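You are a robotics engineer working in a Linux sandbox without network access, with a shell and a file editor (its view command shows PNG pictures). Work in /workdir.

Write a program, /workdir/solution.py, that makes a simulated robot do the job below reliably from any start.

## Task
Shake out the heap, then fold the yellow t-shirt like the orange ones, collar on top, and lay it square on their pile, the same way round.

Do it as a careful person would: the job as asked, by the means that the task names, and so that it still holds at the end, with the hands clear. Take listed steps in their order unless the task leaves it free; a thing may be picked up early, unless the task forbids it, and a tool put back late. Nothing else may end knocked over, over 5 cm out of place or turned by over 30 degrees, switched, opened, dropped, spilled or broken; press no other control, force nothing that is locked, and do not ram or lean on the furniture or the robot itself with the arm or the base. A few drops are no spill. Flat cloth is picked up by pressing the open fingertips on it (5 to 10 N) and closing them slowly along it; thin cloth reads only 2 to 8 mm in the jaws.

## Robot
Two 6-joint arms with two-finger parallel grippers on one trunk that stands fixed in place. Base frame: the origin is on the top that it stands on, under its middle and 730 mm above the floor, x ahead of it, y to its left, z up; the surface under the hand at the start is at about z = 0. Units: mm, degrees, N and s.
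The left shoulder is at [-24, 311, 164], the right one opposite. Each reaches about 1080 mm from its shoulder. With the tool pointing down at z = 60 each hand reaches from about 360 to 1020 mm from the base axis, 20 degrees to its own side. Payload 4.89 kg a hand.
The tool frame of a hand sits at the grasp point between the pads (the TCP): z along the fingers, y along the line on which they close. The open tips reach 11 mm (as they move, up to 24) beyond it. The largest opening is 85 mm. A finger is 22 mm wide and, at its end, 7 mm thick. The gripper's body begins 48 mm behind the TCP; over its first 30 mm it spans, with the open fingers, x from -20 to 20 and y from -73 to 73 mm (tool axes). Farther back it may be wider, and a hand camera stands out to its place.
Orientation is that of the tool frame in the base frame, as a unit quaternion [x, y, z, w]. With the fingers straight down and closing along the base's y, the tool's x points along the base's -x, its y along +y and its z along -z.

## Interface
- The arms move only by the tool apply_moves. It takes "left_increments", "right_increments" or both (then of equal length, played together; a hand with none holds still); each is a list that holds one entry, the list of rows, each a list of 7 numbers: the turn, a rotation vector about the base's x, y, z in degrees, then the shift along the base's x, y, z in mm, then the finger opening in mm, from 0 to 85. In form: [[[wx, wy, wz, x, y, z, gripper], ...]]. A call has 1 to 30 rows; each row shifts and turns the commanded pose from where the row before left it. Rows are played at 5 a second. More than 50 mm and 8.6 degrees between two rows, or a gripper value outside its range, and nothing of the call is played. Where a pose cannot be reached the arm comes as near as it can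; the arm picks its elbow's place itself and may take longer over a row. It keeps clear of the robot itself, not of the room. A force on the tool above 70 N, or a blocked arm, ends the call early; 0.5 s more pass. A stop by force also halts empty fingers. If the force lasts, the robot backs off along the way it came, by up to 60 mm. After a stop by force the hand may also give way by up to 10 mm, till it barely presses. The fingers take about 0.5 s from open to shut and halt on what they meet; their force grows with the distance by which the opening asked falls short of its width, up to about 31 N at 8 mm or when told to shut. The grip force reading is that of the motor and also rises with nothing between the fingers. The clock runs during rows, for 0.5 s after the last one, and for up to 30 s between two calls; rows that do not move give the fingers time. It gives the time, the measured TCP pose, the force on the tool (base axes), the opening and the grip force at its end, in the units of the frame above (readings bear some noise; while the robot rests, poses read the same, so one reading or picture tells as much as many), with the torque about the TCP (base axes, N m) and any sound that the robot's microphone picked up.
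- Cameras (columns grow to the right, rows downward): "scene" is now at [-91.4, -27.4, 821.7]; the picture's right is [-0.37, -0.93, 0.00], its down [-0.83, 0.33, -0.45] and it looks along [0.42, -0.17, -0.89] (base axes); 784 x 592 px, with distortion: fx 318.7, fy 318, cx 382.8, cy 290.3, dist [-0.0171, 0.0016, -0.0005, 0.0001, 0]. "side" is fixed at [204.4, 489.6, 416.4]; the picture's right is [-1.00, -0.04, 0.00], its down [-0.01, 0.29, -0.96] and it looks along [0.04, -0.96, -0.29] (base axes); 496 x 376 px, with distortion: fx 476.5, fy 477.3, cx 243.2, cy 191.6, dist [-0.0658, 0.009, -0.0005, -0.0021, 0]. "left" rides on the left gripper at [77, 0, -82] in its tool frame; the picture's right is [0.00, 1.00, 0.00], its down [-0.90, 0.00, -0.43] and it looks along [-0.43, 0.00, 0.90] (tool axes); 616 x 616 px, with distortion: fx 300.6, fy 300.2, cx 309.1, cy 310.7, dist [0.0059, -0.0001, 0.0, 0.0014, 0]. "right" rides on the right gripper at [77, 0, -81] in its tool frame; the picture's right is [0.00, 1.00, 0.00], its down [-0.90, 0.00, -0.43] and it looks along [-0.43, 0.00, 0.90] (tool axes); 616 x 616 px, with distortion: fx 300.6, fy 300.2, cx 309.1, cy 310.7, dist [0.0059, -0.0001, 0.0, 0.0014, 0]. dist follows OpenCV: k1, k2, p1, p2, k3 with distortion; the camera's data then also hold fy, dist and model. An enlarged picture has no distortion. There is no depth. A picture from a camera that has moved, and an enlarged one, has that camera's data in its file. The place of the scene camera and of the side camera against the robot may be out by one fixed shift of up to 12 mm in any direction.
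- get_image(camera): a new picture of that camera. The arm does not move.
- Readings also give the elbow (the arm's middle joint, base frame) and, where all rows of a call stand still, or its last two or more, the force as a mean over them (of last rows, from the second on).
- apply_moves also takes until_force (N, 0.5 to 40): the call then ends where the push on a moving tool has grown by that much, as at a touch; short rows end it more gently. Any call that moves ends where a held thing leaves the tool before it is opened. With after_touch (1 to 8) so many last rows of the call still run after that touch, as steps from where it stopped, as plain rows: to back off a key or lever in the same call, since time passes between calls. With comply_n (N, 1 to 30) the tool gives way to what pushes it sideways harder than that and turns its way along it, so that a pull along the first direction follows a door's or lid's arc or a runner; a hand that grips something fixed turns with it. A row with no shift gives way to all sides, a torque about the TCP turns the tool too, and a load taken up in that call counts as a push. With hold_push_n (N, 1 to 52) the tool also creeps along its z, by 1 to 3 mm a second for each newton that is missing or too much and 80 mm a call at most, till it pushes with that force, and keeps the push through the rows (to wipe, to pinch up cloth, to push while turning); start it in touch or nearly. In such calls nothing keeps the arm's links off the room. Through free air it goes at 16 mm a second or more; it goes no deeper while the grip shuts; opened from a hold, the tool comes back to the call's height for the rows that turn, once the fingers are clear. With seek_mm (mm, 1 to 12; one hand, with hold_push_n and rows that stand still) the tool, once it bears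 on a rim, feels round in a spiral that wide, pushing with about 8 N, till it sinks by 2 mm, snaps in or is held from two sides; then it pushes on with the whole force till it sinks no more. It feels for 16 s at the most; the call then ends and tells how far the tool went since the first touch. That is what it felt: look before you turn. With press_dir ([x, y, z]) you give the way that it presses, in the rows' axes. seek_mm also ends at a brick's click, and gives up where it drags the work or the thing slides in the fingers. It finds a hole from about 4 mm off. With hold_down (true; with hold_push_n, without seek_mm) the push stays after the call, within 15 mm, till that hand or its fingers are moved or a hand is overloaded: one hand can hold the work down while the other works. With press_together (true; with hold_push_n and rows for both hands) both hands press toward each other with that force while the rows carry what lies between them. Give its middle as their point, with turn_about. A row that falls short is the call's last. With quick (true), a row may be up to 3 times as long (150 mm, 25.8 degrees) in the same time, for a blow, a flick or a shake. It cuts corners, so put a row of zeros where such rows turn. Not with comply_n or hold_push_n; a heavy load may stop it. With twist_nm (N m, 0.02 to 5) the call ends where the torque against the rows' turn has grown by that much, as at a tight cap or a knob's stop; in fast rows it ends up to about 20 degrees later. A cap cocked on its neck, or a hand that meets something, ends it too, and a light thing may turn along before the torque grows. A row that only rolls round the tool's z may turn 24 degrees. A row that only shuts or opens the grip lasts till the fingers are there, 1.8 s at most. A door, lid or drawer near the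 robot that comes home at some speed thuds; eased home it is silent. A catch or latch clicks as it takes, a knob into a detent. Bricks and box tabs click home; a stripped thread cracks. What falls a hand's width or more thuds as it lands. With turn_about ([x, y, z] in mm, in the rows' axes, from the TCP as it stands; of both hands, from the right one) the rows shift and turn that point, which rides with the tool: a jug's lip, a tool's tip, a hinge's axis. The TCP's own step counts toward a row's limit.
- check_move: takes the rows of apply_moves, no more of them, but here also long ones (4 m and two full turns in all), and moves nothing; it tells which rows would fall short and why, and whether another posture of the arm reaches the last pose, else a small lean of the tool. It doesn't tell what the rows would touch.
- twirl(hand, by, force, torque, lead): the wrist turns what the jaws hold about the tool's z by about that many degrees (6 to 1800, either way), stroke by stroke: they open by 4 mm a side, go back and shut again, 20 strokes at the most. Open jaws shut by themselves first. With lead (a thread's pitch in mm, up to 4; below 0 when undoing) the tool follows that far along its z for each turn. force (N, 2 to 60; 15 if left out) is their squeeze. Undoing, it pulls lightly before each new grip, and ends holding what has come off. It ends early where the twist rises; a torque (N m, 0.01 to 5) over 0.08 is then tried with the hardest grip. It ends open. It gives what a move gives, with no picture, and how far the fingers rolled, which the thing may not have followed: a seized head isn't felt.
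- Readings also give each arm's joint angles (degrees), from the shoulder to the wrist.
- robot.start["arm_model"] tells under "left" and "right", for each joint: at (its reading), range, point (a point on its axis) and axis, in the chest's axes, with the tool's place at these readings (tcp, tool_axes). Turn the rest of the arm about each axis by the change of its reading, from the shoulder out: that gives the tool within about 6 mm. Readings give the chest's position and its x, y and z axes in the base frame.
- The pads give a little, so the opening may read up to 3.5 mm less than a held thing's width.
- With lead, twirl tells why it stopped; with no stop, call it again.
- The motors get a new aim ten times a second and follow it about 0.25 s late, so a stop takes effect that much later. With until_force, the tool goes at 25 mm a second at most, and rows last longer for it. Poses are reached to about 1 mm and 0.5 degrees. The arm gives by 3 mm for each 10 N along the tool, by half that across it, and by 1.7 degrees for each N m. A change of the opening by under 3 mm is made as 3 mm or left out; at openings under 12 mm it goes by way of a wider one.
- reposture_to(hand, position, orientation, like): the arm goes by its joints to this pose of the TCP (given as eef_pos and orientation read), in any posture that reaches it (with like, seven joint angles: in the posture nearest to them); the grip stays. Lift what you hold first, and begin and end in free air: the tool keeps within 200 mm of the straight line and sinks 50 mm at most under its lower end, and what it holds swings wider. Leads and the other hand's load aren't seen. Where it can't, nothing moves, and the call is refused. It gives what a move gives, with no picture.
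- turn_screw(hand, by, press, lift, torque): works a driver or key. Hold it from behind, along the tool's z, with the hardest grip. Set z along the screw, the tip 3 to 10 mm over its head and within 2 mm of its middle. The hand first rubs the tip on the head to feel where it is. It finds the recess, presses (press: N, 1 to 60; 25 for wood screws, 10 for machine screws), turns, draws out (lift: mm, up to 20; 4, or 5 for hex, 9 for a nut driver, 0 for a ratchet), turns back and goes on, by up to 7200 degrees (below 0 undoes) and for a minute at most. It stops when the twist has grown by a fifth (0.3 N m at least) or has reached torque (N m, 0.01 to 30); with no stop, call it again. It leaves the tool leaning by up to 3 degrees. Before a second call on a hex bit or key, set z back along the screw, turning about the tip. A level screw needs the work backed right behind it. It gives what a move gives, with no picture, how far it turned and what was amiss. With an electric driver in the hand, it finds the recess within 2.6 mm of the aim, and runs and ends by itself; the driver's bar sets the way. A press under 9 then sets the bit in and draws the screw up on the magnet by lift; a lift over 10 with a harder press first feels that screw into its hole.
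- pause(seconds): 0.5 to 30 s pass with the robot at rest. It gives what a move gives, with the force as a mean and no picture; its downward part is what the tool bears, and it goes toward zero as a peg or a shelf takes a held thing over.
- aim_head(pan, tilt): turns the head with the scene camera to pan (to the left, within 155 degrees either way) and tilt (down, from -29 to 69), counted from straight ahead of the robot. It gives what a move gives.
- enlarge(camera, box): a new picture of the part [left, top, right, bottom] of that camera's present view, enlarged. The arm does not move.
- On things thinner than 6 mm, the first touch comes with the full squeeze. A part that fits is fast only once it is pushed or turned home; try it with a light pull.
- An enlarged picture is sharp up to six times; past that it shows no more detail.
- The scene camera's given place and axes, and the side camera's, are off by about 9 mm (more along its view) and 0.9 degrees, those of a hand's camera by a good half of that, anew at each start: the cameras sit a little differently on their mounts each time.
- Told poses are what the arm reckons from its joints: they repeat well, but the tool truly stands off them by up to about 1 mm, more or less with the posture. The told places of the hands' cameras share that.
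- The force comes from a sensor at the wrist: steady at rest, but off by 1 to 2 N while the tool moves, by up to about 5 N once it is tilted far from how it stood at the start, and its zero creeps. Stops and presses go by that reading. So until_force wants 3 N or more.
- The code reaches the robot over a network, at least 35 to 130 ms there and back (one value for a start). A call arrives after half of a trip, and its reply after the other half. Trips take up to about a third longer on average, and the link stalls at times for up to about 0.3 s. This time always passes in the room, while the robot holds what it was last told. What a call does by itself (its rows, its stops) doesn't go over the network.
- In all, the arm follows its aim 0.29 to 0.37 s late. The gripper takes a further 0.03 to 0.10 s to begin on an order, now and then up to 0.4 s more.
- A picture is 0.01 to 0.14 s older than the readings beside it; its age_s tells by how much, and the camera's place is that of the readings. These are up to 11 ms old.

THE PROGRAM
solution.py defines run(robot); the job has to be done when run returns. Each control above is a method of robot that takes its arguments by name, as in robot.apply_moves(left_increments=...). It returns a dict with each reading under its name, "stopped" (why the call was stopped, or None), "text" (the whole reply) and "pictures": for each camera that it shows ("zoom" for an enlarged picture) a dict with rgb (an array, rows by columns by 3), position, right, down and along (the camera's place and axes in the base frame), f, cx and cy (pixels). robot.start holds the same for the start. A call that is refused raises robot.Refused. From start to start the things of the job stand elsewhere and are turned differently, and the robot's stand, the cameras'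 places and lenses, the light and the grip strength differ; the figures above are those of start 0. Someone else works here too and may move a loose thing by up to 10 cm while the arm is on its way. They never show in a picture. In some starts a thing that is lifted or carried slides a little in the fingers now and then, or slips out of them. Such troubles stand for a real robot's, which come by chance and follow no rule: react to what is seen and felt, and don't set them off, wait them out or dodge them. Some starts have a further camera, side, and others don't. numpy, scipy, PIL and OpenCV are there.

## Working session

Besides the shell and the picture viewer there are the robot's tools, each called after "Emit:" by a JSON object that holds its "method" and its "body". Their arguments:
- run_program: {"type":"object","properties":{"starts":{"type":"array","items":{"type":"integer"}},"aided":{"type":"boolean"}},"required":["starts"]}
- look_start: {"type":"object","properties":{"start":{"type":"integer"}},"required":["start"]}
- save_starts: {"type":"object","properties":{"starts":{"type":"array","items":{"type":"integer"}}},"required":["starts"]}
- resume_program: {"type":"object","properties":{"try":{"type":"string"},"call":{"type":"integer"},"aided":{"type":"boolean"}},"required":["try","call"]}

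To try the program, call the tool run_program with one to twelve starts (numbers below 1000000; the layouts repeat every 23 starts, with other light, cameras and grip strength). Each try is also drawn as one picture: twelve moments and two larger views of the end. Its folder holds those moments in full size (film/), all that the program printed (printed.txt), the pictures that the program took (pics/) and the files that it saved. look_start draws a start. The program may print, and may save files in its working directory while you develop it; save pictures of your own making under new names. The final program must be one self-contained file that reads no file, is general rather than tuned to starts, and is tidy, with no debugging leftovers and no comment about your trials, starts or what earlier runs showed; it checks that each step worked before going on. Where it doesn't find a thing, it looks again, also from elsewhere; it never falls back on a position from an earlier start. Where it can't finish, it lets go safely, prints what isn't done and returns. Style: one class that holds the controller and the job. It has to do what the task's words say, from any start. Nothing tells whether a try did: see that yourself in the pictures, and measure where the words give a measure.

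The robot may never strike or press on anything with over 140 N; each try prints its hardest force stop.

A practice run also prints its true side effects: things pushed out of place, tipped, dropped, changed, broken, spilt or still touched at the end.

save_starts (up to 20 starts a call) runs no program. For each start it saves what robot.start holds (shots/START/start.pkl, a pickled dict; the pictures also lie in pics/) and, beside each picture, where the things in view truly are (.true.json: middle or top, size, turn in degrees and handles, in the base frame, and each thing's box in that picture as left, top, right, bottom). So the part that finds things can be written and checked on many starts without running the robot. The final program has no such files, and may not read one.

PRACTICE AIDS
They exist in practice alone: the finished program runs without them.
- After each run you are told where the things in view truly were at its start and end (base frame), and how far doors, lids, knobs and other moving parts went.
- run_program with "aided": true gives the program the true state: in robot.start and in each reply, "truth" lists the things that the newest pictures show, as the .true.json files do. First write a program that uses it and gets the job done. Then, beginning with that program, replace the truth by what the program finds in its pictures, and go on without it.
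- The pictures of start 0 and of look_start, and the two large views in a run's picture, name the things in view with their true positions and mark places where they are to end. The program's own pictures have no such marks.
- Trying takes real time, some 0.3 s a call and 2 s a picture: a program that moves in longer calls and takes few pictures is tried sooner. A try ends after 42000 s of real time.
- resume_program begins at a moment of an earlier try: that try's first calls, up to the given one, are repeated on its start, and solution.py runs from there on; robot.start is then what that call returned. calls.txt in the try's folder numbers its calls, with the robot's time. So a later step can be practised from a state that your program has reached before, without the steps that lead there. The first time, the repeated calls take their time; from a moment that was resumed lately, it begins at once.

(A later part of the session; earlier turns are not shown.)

```bash
cd /workdir; cat dev/head.py dev/ctl.py
```

```text
"""Shake out the yellow t-shirt, fold it like the orange ones and lay it on their pile."""
import math

import cv2
import numpy as np
from scipy import ndimage
from scipy.spatial.transform import Rotation

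HANDS = ("left", "right")
DOWN = np.diag([-1.0, 1.0, -1.0])   # tool axes with the fingers down, closing along y
ROW_TIME = 0.2
TIP = 24.0                          # shut fingertips beyond the TCP, mm

# Arm dimensions, mm.
UPPER_ARM, FOREARM, WRIST_SIDE, WRIST_AHEAD, WRIST_TO_TCP = 425.0, 392.0, 134.0, 100.0, 242.0

# Top view of the table: base-frame place of its first pixel, mm per pixel, size.
MAP_X, MAP_Y, MAP_STEP, MAP_SHAPE = 760.0, 620.0, 2.0, (480, 720)

# The flat shirt, mm: across from its middle line and along from the hem. Half of the outline and its corners.
PATTERN = np.array([(0, 0), (168, 0), (175, 286), (216, 266), (279, 352), (220, 400), (156, 436),
                    (74, 468), (60, 481), (0, 471)], float)
CORNERS = {"hem": (PATTERN[1], (0.7, -0.7)), "sleeve": (PATTERN[4], (1.0, 0.1))}


class Trouble(Exception):
    """A step did not work out; the job goes on from a fresh look."""


def unit(v):
    v = np.asarray(v, float)
    return v / np.maximum(np.linalg.norm(v, axis=-1, keepdims=True), 1e-9)


def heading(v):
    return math.degrees(math.atan2(v[1], v[0]))


def direction(degrees):
    return np.array([math.cos(math.radians(degrees)), math.sin(math.radians(degrees))])


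def wrap(degrees):
    return (degrees + 180.0) % 360.0 - 180.0


def stop(xy=None, z=None, yaw=None, lean=None, grip=None, speed=400.0, rows=1):
    """A waypoint of the fingertips. What is left out stays; the planner picks a missing lean."""
    return dict(xy=xy, z=z, yaw=yaw, lean=lean, grip=grip, speed=speed, rows=rows)


class ShirtFolder:
    def __init__(self, robot):
        self.robot = robot
        self.state = dict(robot.start)
        chest = np.array(self.state["chest position"], float)
        self.shoulder = {h: chest + self.state["arm_model"][h]["point"][0] for h in HANDS}
        self.grip = {h: 85.0 if self.gap(h) > 80 else self.gap(h) for h in HANDS}
        self.camera_mount = {h: np.array([77.0, 0.0, -82.0]) for h in HANDS}
        self.wall_x, self.wall_y = np.inf, -np.inf
        self.obstacles = {}             # name -> (middle, radius, height)
        steps = np.arange(-80.0, 81.0, 10.0)
        leans = np.stack(np.meshgrid(steps, steps), -1).reshape(-1, 2)
        self.leans = leans[np.linalg.norm(leans, axis=1) <= 81]
        rows, cols = np.indices(MAP_SHAPE)
        self.map_xy = self.to_table(np.stack([cols, rows], -1))

    # ---------------------------------------------------------------- readings

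    def call(self, name, **arguments):
        reply = getattr(self.robot, name)(**arguments)
        self.state.update(reply)
        return reply

    def gap(self, hand):
        return float(self.state[hand + "_finger_gap"])

    def force(self, hand):
        return np.array(self.state[hand + "_force"], float)

    def pose(self, hand):
        """Fingertip place, yaw and lean of a hand as one vector."""
        axes = Rotation.from_quat(self.state[hand + "_orientation"]).as_matrix()
        along = axes[:, 2]
        lean = unit(along[:2]) * math.degrees(math.acos(np.clip(-along[2], -1, 1)))
        flat = self.axes(np.array([0, 0, 0, 0, *lean])).T @ axes
        yaw = -math.degrees(math.atan2(flat[1, 0], flat[0, 0]))
        return np.array([*(np.array(self.state[hand + "_eef_pos"]) + TIP * along), yaw, *lean])

    # ---------------------------------------------------------------- arm model

    @staticmethod
    def axes(poses):
        """Tool axes for poses (x, y, z, yaw, lean to x, lean to y)."""
        flat = np.radians(np.reshape(poses, (-1, 6)))
        zero = np.zeros(len(flat))
        lean = Rotation.from_rotvec(np.stack([flat[:, 5], -flat[:, 4], zero], 1))
        yaw = Rotation.from_rotvec(np.stack([zero, zero, flat[:, 3]], 1))
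        return ((lean * yaw).as_matrix() @ DOWN).reshape(np.shape(poses)[:-1] + (3, 3))

    def arm(self, hand, poses):
        """Balls that cover the arm at these poses, their radii, and how far the joints are from their ends."""
        mirror = np.array([1.0, -1.0 if hand == "left" else 1.0, 1.0])
        axes = self.axes(poses) * mirror[:, None]
        x, y, z = axes[..., 0], axes[..., 1], axes[..., 2]
        base, tip = self.shoulder[hand] * mirror, poses[..., :3] * mirror
        wrist = tip - (WRIST_TO_TCP + TIP) * z
        out = wrist - base
        radius = np.hypot(out[..., 0], out[..., 1])
        pan = np.arctan2(out[..., 1], out[..., 0]) - np.arcsin(WRIST_SIDE / np.maximum(radius, WRIST_SIDE + 1))
        zero = np.zeros_like(pan)
        ahead = np.stack([np.cos(pan), np.sin(pan), zero], -1)
        side = np.stack([-np.sin(pan), np.cos(pan), zero], -1)
        link = unit(np.cross(z, side))
        knee = wrist - WRIST_AHEAD * link
        far, high = ((knee - base) * ahead).sum(-1), knee[..., 2] - base[2]
        span = np.hypot(far, high)
        cosine = (UPPER_ARM ** 2 + span ** 2 - FOREARM ** 2) / (2 * UPPER_ARM * np.maximum(span, 1))
        rise = np.arctan2(high, far) + np.arccos(np.clip(cosine, -1, 1))
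        elbow = base + UPPER_ARM * (np.cos(rise)[..., None] * ahead + np.sin(rise)[..., None] * [0, 0, 1])
        cuff = knee - 127 * side
        roll = np.degrees(np.arctan2((np.cross(link, -x) * z).sum(-1), -(link * x).sum(-1)))
        camera = self.camera_mount[hand]
        balls = [(tip - 45 * z, 24), (tip - 90 * z + 38 * y, 24), (tip - 90 * z - 38 * y, 24),
                 (tip + camera[0] * x + (camera[2] - TIP) * z, 24), (tip - 145 * z, 50),
                 (wrist + 55 * z, 44), (wrist - 20 * z, 48), (knee - 15 * link, 48), (knee - 64 * side, 44),
                 (cuff - 15 * side, 48), (0.75 * cuff + 0.25 * elbow, 42), (0.5 * cuff + 0.5 * elbow, 42),
                 (0.25 * cuff + 0.75 * elbow, 44), (elbow + 10 * side, 64), (elbow + 150 * side, 68),
                 (0.33 * base + 0.67 * elbow + 138 * side, 52), (0.67 * base + 0.33 * elbow + 138 * side, 52),
                 (base + 150 * side, 68), (base + 0 * side, 72), (base + 0 * side - [0, 0, 130], 80)]
        room = np.stack([UPPER_ARM + FOREARM + 15 - span, span - 115, radius - WRIST_SIDE - 25,
                         3 * (175 - np.abs(roll)), 300 * (0.9 - np.abs((z * side).sum(-1)))], -1)
        centres = np.stack([b[0] for b in balls], -2) * mirror
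        return centres.astype(np.float32), np.array([b[1] for b in balls], np.float32), room

    @staticmethod
    def ball_gaps(a, a_radii, b, b_radii):
        square = (a * a).sum(-1)[..., :, None] + (b * b).sum(-1)[..., None, :] - 2 * a @ np.swapaxes(b, -1, -2)
        gaps = np.sqrt(np.maximum(square, 0)) - a_radii[:, None] - b_radii
        return gaps.reshape(gaps.shape[:-2] + (-1,))

    def crowding(self, hand, poses, other=None):
        """Cost of poses by their nearness to walls, things, the robot and the joints' ends; and the least gap."""
        balls, radii, room = self.arm(hand, poses)
        moving, size = balls[..., :17, :], radii[:17]
        gaps = [room, self.wall_x - moving[..., 0] - size, moving[..., 1] - self.wall_y - size,
                moving[..., 1:, 2] - size[1:] + 10,
                self.ball_gaps(balls[..., :7, :], radii[:7], balls[..., 10:, :], radii[10:]) + 10]
        mast = np.array([0.0, 0.0]) + np.clip(moving[..., 2:3] - 100, 0, 800) * [-0.12, 0.0]
        mast[..., 0] += np.where(moving[..., 2] - size < 130, np.clip(moving[..., 0], 0, 70), 0)
        gaps.append(np.linalg.norm(moving[..., :2] - mast, axis=-1) - size - 35)
        for middle, radius, height in self.obstacles.values():
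            beside = np.linalg.norm(moving[..., :2] - middle, axis=-1) - radius
            gaps.append(np.maximum(beside, moving[..., 2] - height) - size + 15)
        if other is not None:
            other_balls, other_radii, _ = self.arm(HANDS[hand == "left"], other)
            gaps.append(self.ball_gaps(balls[..., :13, :], radii[:13], other_balls[..., :18, :], other_radii[:18]))
        gaps = np.concatenate(gaps, -1)
        return (np.maximum(35 - gaps, 0) ** 2).sum(-1), gaps.min(-1)

    # ---------------------------------------------------------------- moving

    def timetable(self, routes):
        """Rows (pose and opening) of both hands through their waypoints; free leans are NaN."""
        now = {h: np.append(self.pose(h), self.grip[h]) for h in routes}
        table = {h: [now[h].copy()] for h in routes}
        lean = {h: now[h][4:6].copy() for h in routes}
        for index in range(max(map(len, routes.values()))):
            goals, count = {}, 1
            for hand, route in routes.items():
                point = route[index] if index < len(route) else stop(lean=now[hand][4:6])
                goal = now[hand].copy()
                goal[4:6] = np.nan
                for key, part in (("xy", slice(0, 2)), ("z", 2), ("yaw", 3), ("lean", slice(4, 6)), ("grip", 6)):
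                    if point[key] is not None:
                        goal[part] = point[key]
                change = np.nan_to_num(goal - [*now[hand][:4], *lean[hand], 0])
                count = max(count, point["rows"], math.ceil(abs(change[3]) / 20 - 0.1),
                            math.ceil(np.linalg.norm(change[:3]) / (point["speed"] * ROW_TIME) - 0.1))
                goals[hand] = goal
            for hand, goal in goals.items():
                rows = now[hand] + np.outer(np.arange(1, count + 1) / count, goal - now[hand])
                if not np.abs(goal[4:6] - now[hand][4:6]).max() < 3:
                    rows[:, 4:6] = np.nan
                rows[-1] = goal
                table[hand].extend(rows)
                now[hand] = goal
        return {h: np.array(rows) for h, rows in table.items()}

    def choose_leans(self, hand, rows, other):
        """Fill the free leans of a hand's rows with the smoothest ones that keep the arm clear."""
        free = np.isnan(rows[:, 4])
        if not free.any():
            return rows
        options = np.repeat(rows[:, None, :6], len(self.leans), 1)
        options[free, :, 4:6] = self.leans
        cost = np.zeros(options.shape[:2])
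        cost[free] = self.crowding(hand, options[free], None if other is None else other[free, None, :6])[0]
        cost += 0.02 * (options[..., 4:6] ** 2).sum(-1)
        total, came_from = cost[0], []
        for i in range(1, len(rows)):
            a, b = options[i, :, 4:6], options[i - 1, :, 4:6]
            steps = total + 0.6 * ((a * a).sum(1)[:, None] + (b * b).sum(1) - 2 * a @ b.T)
            came_from.append(steps.argmin(1))
            total = cost[i] + steps.min(1)
        picks = [int(total.argmin())]
        for back in reversed(came_from):
            picks.append(int(back[picks[-1]]))
        leans = options[np.arange(len(rows)), picks[::-1], 4:6]
        rows = rows.copy()
        rows[free, 4:6] = ndimage.convolve1d(leans, [0.25, 0.5, 0.25], axis=0, mode="nearest")[free]
        return rows

    def plan(self, routes):
        table = self.timetable(routes)
        count = len(next(iter(table.values())))
        plan = {h: None if h in table else np.tile(self.pose(h), (count, 1)) for h in HANDS}
        for hand in list(table) + list(table)[:len(table) - 1]:
            plan[hand] = self.choose_leans(hand, table[hand], plan[HANDS[hand == "left"]])
        turns = np.max([np.linalg.norm(np.diff(plan[h][:, 3:6], axis=0), axis=1) for h in table], 0)
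        times = np.concatenate([[0]] + [i + np.arange(1, n + 1) / n
                                        for i, n in enumerate(np.maximum(np.ceil(turns / 23), 1))])
        plan = {h: np.stack([np.interp(times, np.arange(count), c) for c in plan[h].T], 1) for h in HANDS}
        for hand in table:
            gaps = self.crowding(hand, plan[hand][:, :6], plan[HANDS[hand == "left"]][:, :6])[1]
            self.check_gaps(hand, gaps, plan[hand])
        return {h: plan[h] for h in table}

    def check_gaps(self, hand, gaps, rows):
        if gaps.min() < min(gaps[0], 0) - 12:
            raise Trouble(f"no free way for the {hand} arm")

    def move(self, **routes):
        """Take the hands through their waypoints together."""
        increments = {}
        for hand, rows in self.plan(routes).items():
            axes = self.axes(rows[:, :6])
            tcp = rows[:, :3] - TIP * axes[:, :, 2]
            pressing = self.force(hand)[2]
            if pressing > 3:            # the commanded pose lies under the measured one
                tcp[0, 2] -= 0.3 * min(pressing, 20)
            turns = Rotation.from_matrix(axes[1:] @ np.swapaxes(axes[:-1], 1, 2)).as_rotvec(degrees=True)
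            increments[hand] = np.column_stack([turns, np.diff(tcp, axis=0), np.clip(rows[1:, 6], 0, 85)])
        self.play(increments, quick=True)

    def play(self, increments, **options):
        for first in range(0, len(next(iter(increments.values()))), 30):
            part = {h: np.round(rows[first:first + 30], 3).tolist() for h, rows in increments.items()}
            try:
                reply = self.call("apply_moves", **{h + "_increments": [r] for h, r in part.items()}, **options)
            except self.robot.Refused as refusal:
                raise Trouble(f"move refused: {refusal}")
            self.grip.update({h: rows[-1][6] for h, rows in part.items()})
            if reply["stopped"] and "until_force" not in options:
                raise Trouble(f"move stopped: {reply['stopped']}")
            if reply["stopped"]:
                return True
        return False

    # ---------------------------------------------------------------- seeing

    @staticmethod
    def to_table(pixels):
        pixels = np.asarray(pixels, float)
        return np.stack([MAP_X - MAP_STEP * pixels[..., 1], MAP_Y - MAP_STEP * pixels[..., 0]], -1)

    @staticmethod
    def to_map(points):
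        points = np.asarray(points, float)
        return np.stack([MAP_Y - points[..., 1], MAP_X - points[..., 0]], -1) / MAP_STEP

    @staticmethod
    def project(picture, points):
        rays = np.asarray(points, np.float32) - picture["position"].astype(np.float32)
        rays = rays @ np.stack([picture["right"], picture["down"], picture["along"]], 1).astype(np.float32)
        depth = np.maximum(rays[..., 2], 1)
        x, y = np.clip(rays[..., 0] / depth, -2, 2), np.clip(rays[..., 1] / depth, -2, 2)
        k1, k2, p1, p2, _ = map(float, picture.get("dist", np.zeros(5)))
        r2 = x * x + y * y
        gain = 1 + k1 * r2 + k2 * r2 * r2
        u = x * gain + 2 * p1 * x * y + p2 * (r2 + 2 * x * x)
        v = y * gain + 2 * p2 * x * y + p1 * (r2 + 2 * y * y)
        return picture["f"] * u + picture["cx"], picture.get("fy", picture["f"]) * v + picture["cy"]

    def photograph(self, hand):
        """A hand camera's picture, with the first row that the fingers may hide."""
        picture = dict(self.call("get_image", camera=hand)["pictures"][hand])
        return self.mark_fingers(hand, picture)

    def mark_fingers(self, hand, picture):
        pose = self.pose(hand)
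        reach = TIP if self.gap(hand) < 70 else 14
        edge = pose[:3] + self.axes(pose) @ [12, 0, reach - TIP]
        picture["last_row"] = float(self.project(picture, edge)[1]) - 8
        return picture

    def top_view(self, picture, height=0.0):
        """Log colours of the plane at this height, seen from above, and where they are known."""
        u, v = self.project(picture, np.dstack([self.map_xy, np.full(MAP_SHAPE, height)]))
        rows, cols = picture["rgb"].shape[:2]
        known = (u > 1) & (u < cols - 2) & (v > 1) & (v < min(rows - 2, picture.get("last_row", rows)))
        rgb = cv2.GaussianBlur(picture["rgb"].astype(np.float32), (0, 0), 0.6)
        return np.log(cv2.remap(rgb, u, v, cv2.INTER_LINEAR) + 6), known

    def on_table(self, margin=0.0):
        return (self.map_xy[..., 0] < self.wall_x - margin) & (self.map_xy[..., 1] > self.wall_y + margin)

    def colours(self, picture, height=0.0):
        """Masks of the colours in a top view, told apart against the colour of the table."""
        logs, known = self.top_view(picture, height)
        red, blue = logs[..., 0] - logs[..., 1], logs[..., 1] - logs[..., 2]
        hue, light = blue - 1.5 * red, logs[..., 1]
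        known &= self.on_table(-4)
        wood = known & (hue < 0.1) & (red > 0.1) & (red < 0.42) & (self.map_xy[..., 0] > 100)
        if wood.sum() < 500:
            raise Trouble("the table is not in view")
        red, blue, hue, light = (c - np.median(c[wood][::7]) for c in (red, blue, hue, light))
        return dict(known=known, light=light,
                    yellow=known & (hue > 0.27) & (blue > 0.1) & (red > -0.32),
                    green=known & (hue > 0.35) & (red <= -0.32) & (blue > -0.2),
                    white=known & (light > 0.35) & (red < -0.15) & (blue <= 0.1),
                    orange=known & (red > 0.08) & (blue > 0.05) & (hue < 0.1) & (light + red > 0.3),
                    blue=known & (red < -0.36) & (blue < -0.42))

    @staticmethod
    def largest(mask):
        count, labels, stats, _ = cv2.connectedComponentsWithStats(mask.astype(np.uint8), connectivity=4)
        return labels == 1 + np.argmax(stats[1:, cv2.CC_STAT_AREA]) if count > 1 else np.zeros_like(mask)

    @staticmethod
    def morph(mask, operation, size):
        disc = cv2.getStructuringElement(cv2.MORPH_ELLIPSE, (size, size))
        return cv2.morphologyEx(mask.astype(np.uint8), operation, disc) > 0

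    @staticmethod
    def filled(mask):
        outlines, _ = cv2.findContours(mask.astype(np.uint8), cv2.RETR_EXTERNAL, cv2.CHAIN_APPROX_SIMPLE)
        return cv2.drawContours(np.zeros(mask.shape, np.uint8), outlines, -1, 1, -1) > 0

    @staticmethod
    def hull(mask):
        canvas = np.zeros(mask.shape, np.uint8)
        if mask.any():
            cv2.fillConvexPoly(canvas, cv2.convexHull(cv2.findNonZero(mask.astype(np.uint8))), 1)
        return canvas > 0

    def shirt_mask(self, colours):
        yellow = self.morph(colours["yellow"], cv2.MORPH_OPEN, 3)
        body = self.largest(self.morph(yellow | colours["green"], cv2.MORPH_CLOSE, 3))
        if (body & yellow).sum() * MAP_STEP ** 2 < 3000:
            raise Trouble("the yellow shirt is not in view")
        return self.filled(body)

    def outline(self, mask):
        outlines, _ = cv2.findContours(mask.astype(np.uint8), cv2.RETR_EXTERNAL, cv2.CHAIN_APPROX_NONE)
        return self.to_table(max(outlines, key=len)[:, 0])

    def tip_of(self, mask, towards, near=None, within=80.0):
        """The cloth's outermost point in a direction, and the direction in which it sticks out."""
        edge = self.outline(mask)
        score = edge @ unit(towards)
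        if near is not None:
            score -= 3 * np.maximum(np.linalg.norm(edge - near, axis=1) - within, 0)
        tip = edge[score.argmax()]
        cloth = self.map_xy[mask]
        return tip, unit(tip - cloth[np.linalg.norm(cloth - tip, axis=1) < 45].mean(0))

    # ---------------------------------------------------------------- pinching

    def pinch_poses(self, places, height=0.0, leaving=()):
        """For each hand's (place, closing headings): the pose that pinches there with most room."""
        options = {}
        for hand, (xy, headings) in places.items():
            poses, costs = [], []
            for rank, closing in enumerate(headings):
                for yaw in (wrap(closing + 90), wrap(closing - 90)):
                    for tilt in range(-50, 51, 10):
                        poses.append([*xy, height, yaw, *(tilt * direction(yaw))])
                        costs.append(120 * rank + 0.4 * tilt ** 2 + 0.01 * yaw ** 2 + 0.02 * max(abs(yaw) - 110, 0) ** 3)
            poses = np.array(poses)
            costs = costs + self.crowding(hand, poses)[0]
            best = np.argsort(costs)[:14]
            options[hand] = poses[best], costs[best]
        if leaving:
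            return {h: poses[0] for h, (poses, _) in options.items()}
        for hand in HANDS:
            options.setdefault(hand, (self.pose(hand)[None], np.zeros(1)))
        (left, left_costs), (right, right_costs) = options["left"], options["right"]
        pairs = self.crowding("left", np.repeat(left[:, None], len(right), 1), right[None])[0]
        pairs += left_costs[:, None] + right_costs - self.crowding("left", left)[0][:, None]
        i, j = np.unravel_index(pairs.argmin(), pairs.shape)
        return {h: pose for h, pose in (("left", left[i]), ("right", right[j])) if h in places}

    def press_and_shut(self, hands, push=7.0, wait=2, steps=3):
        rows = {}
        for hand in hands:
            rows[hand] = np.zeros((wait + steps, 7))
            rows[hand][:, 6] = self.grip[hand] * np.append(np.ones(wait), np.linspace(1, 0, steps + 1)[1:])
        self.play(rows, hold_push_n=push)

    def pinch(self, places, height=0.0, opening=40.0, others=None):
        """Press the open fingertips on the cloth at each hand's place and shut them along it."""
        routes = dict(others or {})
        for hand, pose in self.pinch_poses(places, height, routes).items():
            now, lean = self.pose(hand), pose[4:6]
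            level = height + 2 + 11 * math.sin(math.radians(np.linalg.norm(lean)))
            routes[hand] = [stop(z=max(now[2], height + 110), grip=opening if now[2] > 100 else None, speed=500),
                            stop(pose[:2], height + 110, pose[3], lean, opening, speed=650),
                            stop(z=level + 14, lean=lean, speed=500), stop(z=level, lean=lean)]
        self.move(**routes)
        self.press_and_shut(places)
        self.check_hold(*places)

    def check_hold(self, *hands):
        for hand in hands:
            if self.gap(hand) < 1.0:
                raise Trouble(f"the {hand} hand holds no cloth")
```

```bash
cd /workdir; cat dev/survey.py dev/match.py dev/e3.py dev/log.py dev/ids.py dev/build.py
```

```text
    # ---------------------------------------------------------------- the room

    def table_edge(self, pictures, axis, sign, across):
        """Where the wood ends and a wall begins, along a base axis."""
        scores = []
        for picture in pictures:
            logs, known = self.top_view(picture)
            hue = 2.5 * logs[..., 1] - 1.5 * logs[..., 0] - logs[..., 2]
            lane = (self.map_xy[..., 1 - axis] > across[0]) & (self.map_xy[..., 1 - axis] < across[1])
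            hue = np.where(known & lane & (hue < 0.4), hue, np.nan)
            step = np.roll(hue, 6 * sign, axis) - np.roll(hue, -6 * sign, axis)
            line = np.roll(logs[..., 1], -5 * sign, axis) - logs[..., 1]
            scores.append(np.clip(step, -0.2, 0.2) + 0.15 * np.clip(line, 0, 0.4))
        scores = np.concatenate(scores, 1 - axis)
        profile = np.nansum(scores, 1 - axis) / np.maximum(np.isfinite(scores).sum(1 - axis), 60)
        places = self.map_xy[:, 0, 0] if axis == 0 else self.map_xy[0, :, 1]
        profile[sign * places < 400] = 0
        if profile.max() < 0.06:
            raise Trouble("the edge of the table is not in view")
        near = (np.abs(places - places[profile.argmax()]) < 20) & (profile > 0.6 * profile.max())
        return float(np.average(places[near], weights=profile[near]))

    def find_walls(self, pictures):
        self.wall_x = self.table_edge(pictures, 0, 1, (-520, 150))
        self.wall_y = self.table_edge(pictures, 1, -1, (220, self.wall_x - 30))

    def find_pile(self, picture, height):
        """Middle, heading of the collar end and size (length, width) of the top orange shirt."""
        colours = self.colours(picture, height)
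        orange = self.morph(colours["orange"], cv2.MORPH_OPEN, 7)
        pile = self.hull(self.largest(self.morph(orange, cv2.MORPH_CLOSE, 9)))
        inside = self.morph(pile, cv2.MORPH_ERODE, 21)
        sun, hills = colours["white"] & inside, colours["green"] & inside
        hidden = self.morph(pile, cv2.MORPH_DILATE, 5) & ~colours["known"]
        if pile.sum() * MAP_STEP ** 2 < 25000 or min(sun.sum(), hills.sum()) < 50 or hidden.sum() > 30:
            raise Trouble("the pile is not in full view")
        collar = heading(self.map_xy[sun].mean(0) - self.map_xy[hills].mean(0))
        return self.fit_box(pile, collar)

    def fit_box(self, mask, guess):
        """Middle, heading and size of the rectangle that fits a mask's straight sides best."""
        edge = self.outline(mask)
        best = None
        for angle in guess + np.arange(-15, 15.1, 0.5):
            frame = np.stack([direction(angle), direction(angle + 90)])
            local = edge @ frame.T
            low, high = np.percentile(local, [2, 98], axis=0)
            middle, sides, error = (low + high) / 2, np.zeros((2, 2)), 0.0
            for axis in (0, 1):
                straight = np.abs(local[:, 1 - axis] - middle[1 - axis]) < 0.4 * (high - low)[1 - axis]
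                for end, half in enumerate((local[:, axis] < middle[axis], local[:, axis] >= middle[axis])):
                    values = np.append(local[straight & half, axis], (low, high)[end][axis])
                    sides[end, axis] = np.median(values)
                    error += np.abs(values - sides[end, axis]).mean()
            if best is None or error < best[0]:
                best = error, sides.mean(0) @ frame, float(wrap(angle)), sides[1] - sides[0]
        return best[1:]

    def find_other_heap(self, picture):
        blue = self.largest(self.morph(self.colours(picture, 20.0)["blue"] & (self.map_xy[..., 1] < self.wall_y + 1200),
                                       cv2.MORPH_OPEN, 7))
        if blue.sum() * MAP_STEP ** 2 > 8000:
            middle, radius = cv2.minEnclosingCircle(self.outline(blue).astype(np.float32))
            self.obstacles["other heap"] = (np.array(middle), 0.9 * radius, 125.0)

    # ---------------------------------------------------------------- the shirt's pattern

    @staticmethod
    def frame(origin, angle):
        """Origin and the rows across, along of a shirt whose collar points to this heading."""
        return np.asarray(origin, float), np.stack([direction(angle - 90), direction(angle)])

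    @staticmethod
    def pattern_outline(spacing=6.0):
        """Points round the flat shirt and their outward normals."""
        corners = np.vstack([PATTERN, PATTERN[-2:0:-1] * [-1, 1]])
        points, normals = [], []
        for a, b in zip(corners, np.roll(corners, -1, 0)):
            count = round(np.linalg.norm(b - a) / spacing)
            points.extend(a + np.outer((np.arange(count) + 0.5) / count, b - a))
            normals.extend([unit([b[1] - a[1], a[0] - b[0]])] * count)
        return np.array(points), np.array(normals)

    @staticmethod
    def kinks(line, span):
        """Corners of a closed line and the directions in which they point."""
        back, ahead = unit(np.roll(line, span, 0) - line), unit(np.roll(line, -span, 0) - line)
        sharp = (back * ahead).sum(1)
        peaks = (sharp > -0.75) & (sharp == ndimage.maximum_filter1d(sharp, span + 3, mode="wrap"))
        return line[peaks], -unit(back + ahead)[peaks]

    def match_pattern(self, mask):
        """Where the flat shirt's outline runs along most of the outline that is seen."""
        inside = mask.astype(np.uint8)
        distance = MAP_STEP * (cv2.distanceTransform(1 - inside, cv2.DIST_L2, 5) - cv2.distanceTransform(inside, cv2.DIST_L2, 5))
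        distance = cv2.GaussianBlur(distance, (0, 0), 1.2)
        slope = -unit(np.stack(np.gradient(distance), -1)) @ [1, 1j]
        outline, normals = self.pattern_outline()
        points, facing = outline @ [1, 1j], normals @ [1, 1j]
        own, own_way = (a @ [1, 1j] for a in self.kinks(outline, 4))
        seen, seen_way = (a @ [1, 1j] for a in self.kinks(self.outline(mask), 11))
        if not len(seen):
            return None
        turn = (seen_way[:, None, None] / own_way[:, None] * np.exp([-0.2j, 0.2j])).reshape(-1, 1)
        pivot = np.repeat(seen, 2 * len(own))[:, None]
        local = points - np.tile(np.repeat(own, 2), len(seen))[:, None]
        for width, reach in ((14, 110), (12, 160), (12, 250), (10, 600), (8, 600), (7, 600), (7, 600)):
            arm = turn * local
            cells = np.rint(self.to_map(np.stack([(pivot + arm).real, (pivot + arm).imag], -1))).astype(int)
            cells = np.clip(cells[..., 1], 0, MAP_SHAPE[0] - 1), np.clip(cells[..., 0], 0, MAP_SHAPE[1] - 1)
            error, normal = distance[cells], turn * facing
            fits = ((slope[cells] * normal.conj()).real > 0.85) * np.exp(-(error / width) ** 2) * (np.abs(local) < reach)
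            rates = np.stack([normal.real, normal.imag, (1j * arm * normal.conj()).real / 100], -1)
            weighted = np.swapaxes(rates * fits[..., None], 1, 2)
            step = -np.linalg.solve(weighted @ rates + 0.3 * np.eye(3), weighted @ error[..., None])
            pivot, turn = pivot + step[:, 0] + 1j * step[:, 1], turn * np.exp(0.01j * step[:, 2])
        origin = pivot + turn * (local[:, :1] - points[0])
        cloth = (self.map_xy[::8, ::8][mask[::8, ::8]] @ [1, 1j] - origin) / turn
        across, along = np.abs(cloth.real), cloth.imag
        covered = ((along > -10) & (along < 495 - 0.5 * np.maximum(across - 70, 0))
                   & (across < np.where(along > 260, 285, 185))).mean(1)
        scores = 6 * fits @ np.where(outline[:, 1] > 255, 1.3, 0.7) + 500 * (covered - 1)
        best = scores.argmax()
        return dict(frame=self.frame([origin[best, 0].real, origin[best, 0].imag], np.angle(turn[best, 0], deg=True) + 90),
                    score=scores[best], points=outline, fits=fits[best] > 0.3)

    @staticmethod
    def agreement(match, low, high):
        """The share of the pattern's outline within a box that is seen in its place."""
        low, high = np.minimum(low, high), np.maximum(low, high)
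        return match["fits"][((match["points"] >= low) & (match["points"] <= high)).all(1)].mean()

    def find_corners(self, mask, match):
        """Hem corners and sleeve tips that stick out near their places: (kind, side) -> (tip, way out, how clean)."""
        origin, axes = match["frame"]
        found = {}
        for kind, (place, way) in CORNERS.items():
            for side in (-1, 1):
                local = place * [side, 1]
                expected, outward = origin + local @ axes, unit(np.multiply(way, [side, 1]) @ axes)
                tip, out = self.tip_of(mask, outward, expected, 45.0)
                cloth = self.map_xy[mask] - tip
                fill = (np.linalg.norm(cloth, axis=1) < 40).sum() * MAP_STEP ** 2 / (math.pi * 40 ** 2)
                miss = np.linalg.norm(tip - expected)
                if miss < 75 and fill < 0.4:
                    found[kind, side] = tip, out, self.agreement(match, local - 90, local + 90) - miss / 150
        return found


class Exp(Logged):
    def pic(self,c): return self.call('get_image',camera=c)['pictures'][c]
    def hd(self,out): return [heading(out)+90,heading(out)][::1 if self.sid in(0,5,6,2,3,22) else -1]
    def press_and_shut(self,hands,**k):
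        try: super().press_and_shut(hands,**k)
        except Trouble as e:
            self.log('PRESS',str(e))
            if 'refused' not in str(e) or len(hands)<2: raise
            for h in hands: super().press_and_shut([h],**k)
    def job(self):
        self.sid=sid=start_id(self.robot.start); self.log('START',sid)
        P=self.state['pictures']
        self.find_walls([P['left'],P['right']]); W,WY=self.wall_x,self.wall_y
        self.call('aim_head',pan=-30,tilt=52)
        self.move(left=[stop((W-320,WY+830),430,0,(0,0),speed=600)],right=[stop((W-270,WY+400),430,0,(0,0),speed=600)])
        l,r=self.photograph('left'),self.photograph('right')
        self.find_other_heap(l)
        try:
            pile=self.find_pile(l,42.); self.obstacles['pile']=(pile[0],150.,47.); self.log('pile',*pile)
        except Trouble as e: self.log(str(e))
        mask=self.shirt_mask(self.colours(r,40.)); mid=self.map_xy[mask].mean(0); self.log('heap',mid)
        park=stop((W-320,WY+1030),430,0,(0,0),speed=600)
        zg={0:60,5:40,6:75,9:60,10:25,12:50,2:60,3:40,7:75,8:25,22:60,13:60}.get(sid,60)
        self.move(left=[park],right=[stop(mid,170,grip=45,speed=600),stop(z=zg,speed=350),stop(grip=0,rows=2)])
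        self.check_hold('right')
        lane=W-135; end=WY+140
        for k in range(3):
            top=480 if k==0 else 620
            y0=end+top-60
            route=[stop(((self.pose('right')[0]+lane)/2,self.pose('right')[1]),250,speed=500),stop((lane-20,y0),top+20,speed=550)]
            if k==0: route+=[stop(z=top+20+d,speed=700) for d in (0,-110,-110,0,0,-110,-110,0,0)]
            if k==1:
                self.move(right=route); self.pic('scene'); route=[]
            route+=[stop((lane,y0-40),top-110,speed=400),stop((lane,end+70),70,speed=450),stop((lane,end),30,speed=350)]
            self.move(right=route,left=[stop(lean=(0,0))]*(len(route)-2)+[stop((W-230,end+470),400,0,speed=600)])
            self.check_hold('right')
            mask=self.shirt_mask(self.colours(self.photograph('left'),8.))
            here=self.pose('right')[:2]
            edge=self.outline(mask); far=edge[np.linalg.norm(edge-here,axis=1).argmax()]
            tip,out=self.tip_of(mask,far-here); length=np.linalg.norm(tip-here)
            self.log('tip',tip,out,'length',length)
            place=(tip-18*out,self.hd(out))
            if k>=1 and length>490 or k==2: break
            self.move(right=[stop(grip=40,lean=self.pose("right")[4:6])])
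            self.pinch({'right':place},others={'left':[stop(lean=(0,0)),park]})
        self.pinch({'left':place})
        self.spread(+1,end,W-110,380)
        self.move(left=[stop(grip=50),stop(z=130,speed=500),stop((W-250,WY+500),430,0,(0,0),85,speed=600)])
        mask=self.shirt_mask(self.colours(self.photograph('left'),8.)); self.pic('scene')
        y=self.truth(); C=np.array(y['own_corners']); here=self.pose('right')[:2]
        tip,out=self.tip_of(mask,(-1,0)); self.log('apex',tip,out)
        s=min((2,3),key=lambda i:C[i][0])
        tip,out=self.tip_of(mask,C[s][:2]-self.map_xy[mask].mean(0),C[s][:2],15); self.log('sleeve',tip,out)
        self.pinch({'left':(tip-18*out,self.hd(out))})
        held=int(np.linalg.norm(C[:,:2]-here,axis=1).argmin()); self.log('right holds',held)
        self.spread(-1,end+20,W-440,520,width=330 if held<2 else 420)
        self.both_look()
        for k in range(1):
            y=self.truth(); C=np.array(y['own_corners'])
            if held<2: pair=sorted((min((0,1),key=lambda i:-C[i][0]),min((2,3),key=lambda i:-C[i][0])),key=lambda i:C[i][1])
            else: pair=sorted((0,1),key=lambda i:C[i][1])
            places={}
            for h,i in zip(('right','left'),pair):
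                tip,out=self.tip_of(self.mask,C[i][:2]-self.map_xy[self.mask].mean(0),C[i][:2],10)
                if np.linalg.norm(tip-C[i][:2])>30: tip=C[i][:2]
                places[h]=(tip-18*out,self.hd(out)); self.log(h,i,tip,out)
            self.pinch(places)
            self.spread(-1,end+20 if held<2 else end+90,W-450,520,width=np.linalg.norm(C[pair[0]]-C[pair[1]])-50)
            self.both_look()
    def both_look(self):
        W,WY=self.wall_x,self.wall_y
        self.move(left=[stop(grip=45),stop(z=130,speed=500),stop((W-230,WY+560),450,0,(0,0),85,speed=600)],
                  right=[stop(grip=45),stop(z=130,speed=500),stop((W-250,WY+170),450,0,(0,0),85,speed=600)])
        self.photograph('right'); self.pic('scene')
        self.mask=self.shirt_mask(self.colours(self.photograph('left'),5.))
    def spread(self,way,y_right,x_end,top,width=None):
        L,R=self.pose('left'),self.pose('right')
        if width is None: width=np.linalg.norm(L[:2]-R[:2])-25
        x0=self.wall_x-(390 if way>0 else 130)
        xm=self.wall_x-230
        self.move(left=[stop(z=110,speed=400),stop((xm,y_right+width),top,speed=500)],right=[stop(z=110,speed=400),stop((xm,y_right),top,speed=500)])
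        self.check_hold(*HANDS)
        rows=np.zeros((12,7)); rows[:,4]=5
        self.play({'left':rows,'right':rows*[1,1,1,1,-1,1,1]},until_force=4.)
        L,R=self.pose('left'),self.pose('right'); width=L[1]-R[1]-6; self.log('taut',width)
        self.pic('scene')
        path=[(xm,top-90,700),(xm,top-90,700),(xm,top,700),(xm,top,700)]
        if way>0: path+=[(x0,top,350),(x0,top,350),(x0,top-60,300),(x_end-50,70,350),(x_end,25,300)]
        else: path+=[(self.wall_x-60,top,350),(self.wall_x-60,top,350),(self.wall_x-70,top-100,300),(x_end+50,80,350),(x_end,25,300)]
        self.move(left=[stop((x,y_right+width),z,speed=v) for x,z,v in path],right=[stop((x,y_right),z,speed=v) for x,z,v in path])
        self.check_hold(*HANDS)

def run(robot):
    f=Exp(robot)
    try: f.job(); print('done',f.state['clock'])
    except Exception as e:
        f.log(traceback.format_exc()); print('FAIL',f.state.get('clock'),repr(e)[:100])
        f.pic('scene')

import time, traceback
class Logged(ShirtFolder):
    def log(self,*a):
        with open('log.txt','a') as f: print(*[np.round(x,1).tolist() if isinstance(x,(np.ndarray,float,np.floating)) else x for x in a],file=f)
    n=0
    def call(self,name,**k):
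        t=time.time(); r=super().call(name,**k); self.n+=1
        o={a:b for a,b in k.items() if 'increments' not in a}
        rows=[len(b[0]) for a,b in k.items() if 'increments' in a][:1]
        self.log(f"#{self.n} t={r.get('clock')} real={time.time()-t:.0f} {name} {rows} {o}", 'STOP '+r['text'][:300] if r.get('stopped') else '')
        if name=='apply_moves':
            for h in HANDS:
                if h+'_increments' in k: self.log('     ',h,self.pose(h).round().astype(int).tolist(),'F',self.force(h),'gap',self.gap(h))
        if 'truth' in r and name=='get_image':
            y=self.truth()
            if y: self.log('      T',{a:np.round(b).astype(int).tolist() if a!='lies_open' else b for a,b in y.items() if a in('own_corners','neck','lies_open','top_z')})
        return r
    def truth(self,name='yellow'):
        t=[t for t in self.state.get('truth',[]) if name in t['name']]
        return t[0] if t else None
    def check_gaps(self,hand,gaps,rows):
        if gaps.min()<12:
            i=gaps.argmin(); self.log('      tight',hand,gaps.min(),'row',int(i),'of',len(rows),rows[i].round())
        super().check_gaps(hand,gaps,rows)
IDS={0: (388.5, 381.1, 319), 1: (387.7, 350.8, 352), 2: (561.1, 366.7, 396), 3: (385.8, 510.5, 357), 4: (386.6, 340.1, 380), 5: (475.2, 357.1, 326), 6: (388.0, 424.3, 412), 7: (558.3, 405.9, 362), 8: (560.0, 379.4, 317), 9: (560.8, 485.1, 315), 10: (474.3, 414.7, 347), 11: (473.6, 468.6, 319), 12: (560.7, 330.0, 349), 13: (474.5, 461.6, 317), 14: (386.4, 329.0, 326), 15: (561.0, 474.0, 315), 16: (388.6, 340.4, 380), 17: (474.7, 381.3, 352), 18: (387.2, 309.4, 333), 19: (474.6, 337.3, 370), 20: (385.3, 453.9, 375), 21: (470.9, 440.0, 356), 22: (557.0, 455.9, 315), 23: (474.0, 334.5, 384), 24: (388.2, 374.9, 364), 25: (559.4, 346.2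, 344)}
def start_id(st):
    k=(st["left_eef_pos"][0],st["right_eef_pos"][0],round(st["pictures"]["scene"]["f"]))
    return min(IDS,key=lambda i:sum(abs(a-b) for a,b in zip(IDS[i],k)))
import sys
parts=sys.argv[2:]
open(sys.argv[1],'w').write(''.join(open(f'/workdir/dev/{p}.py').read() for p in parts))
```

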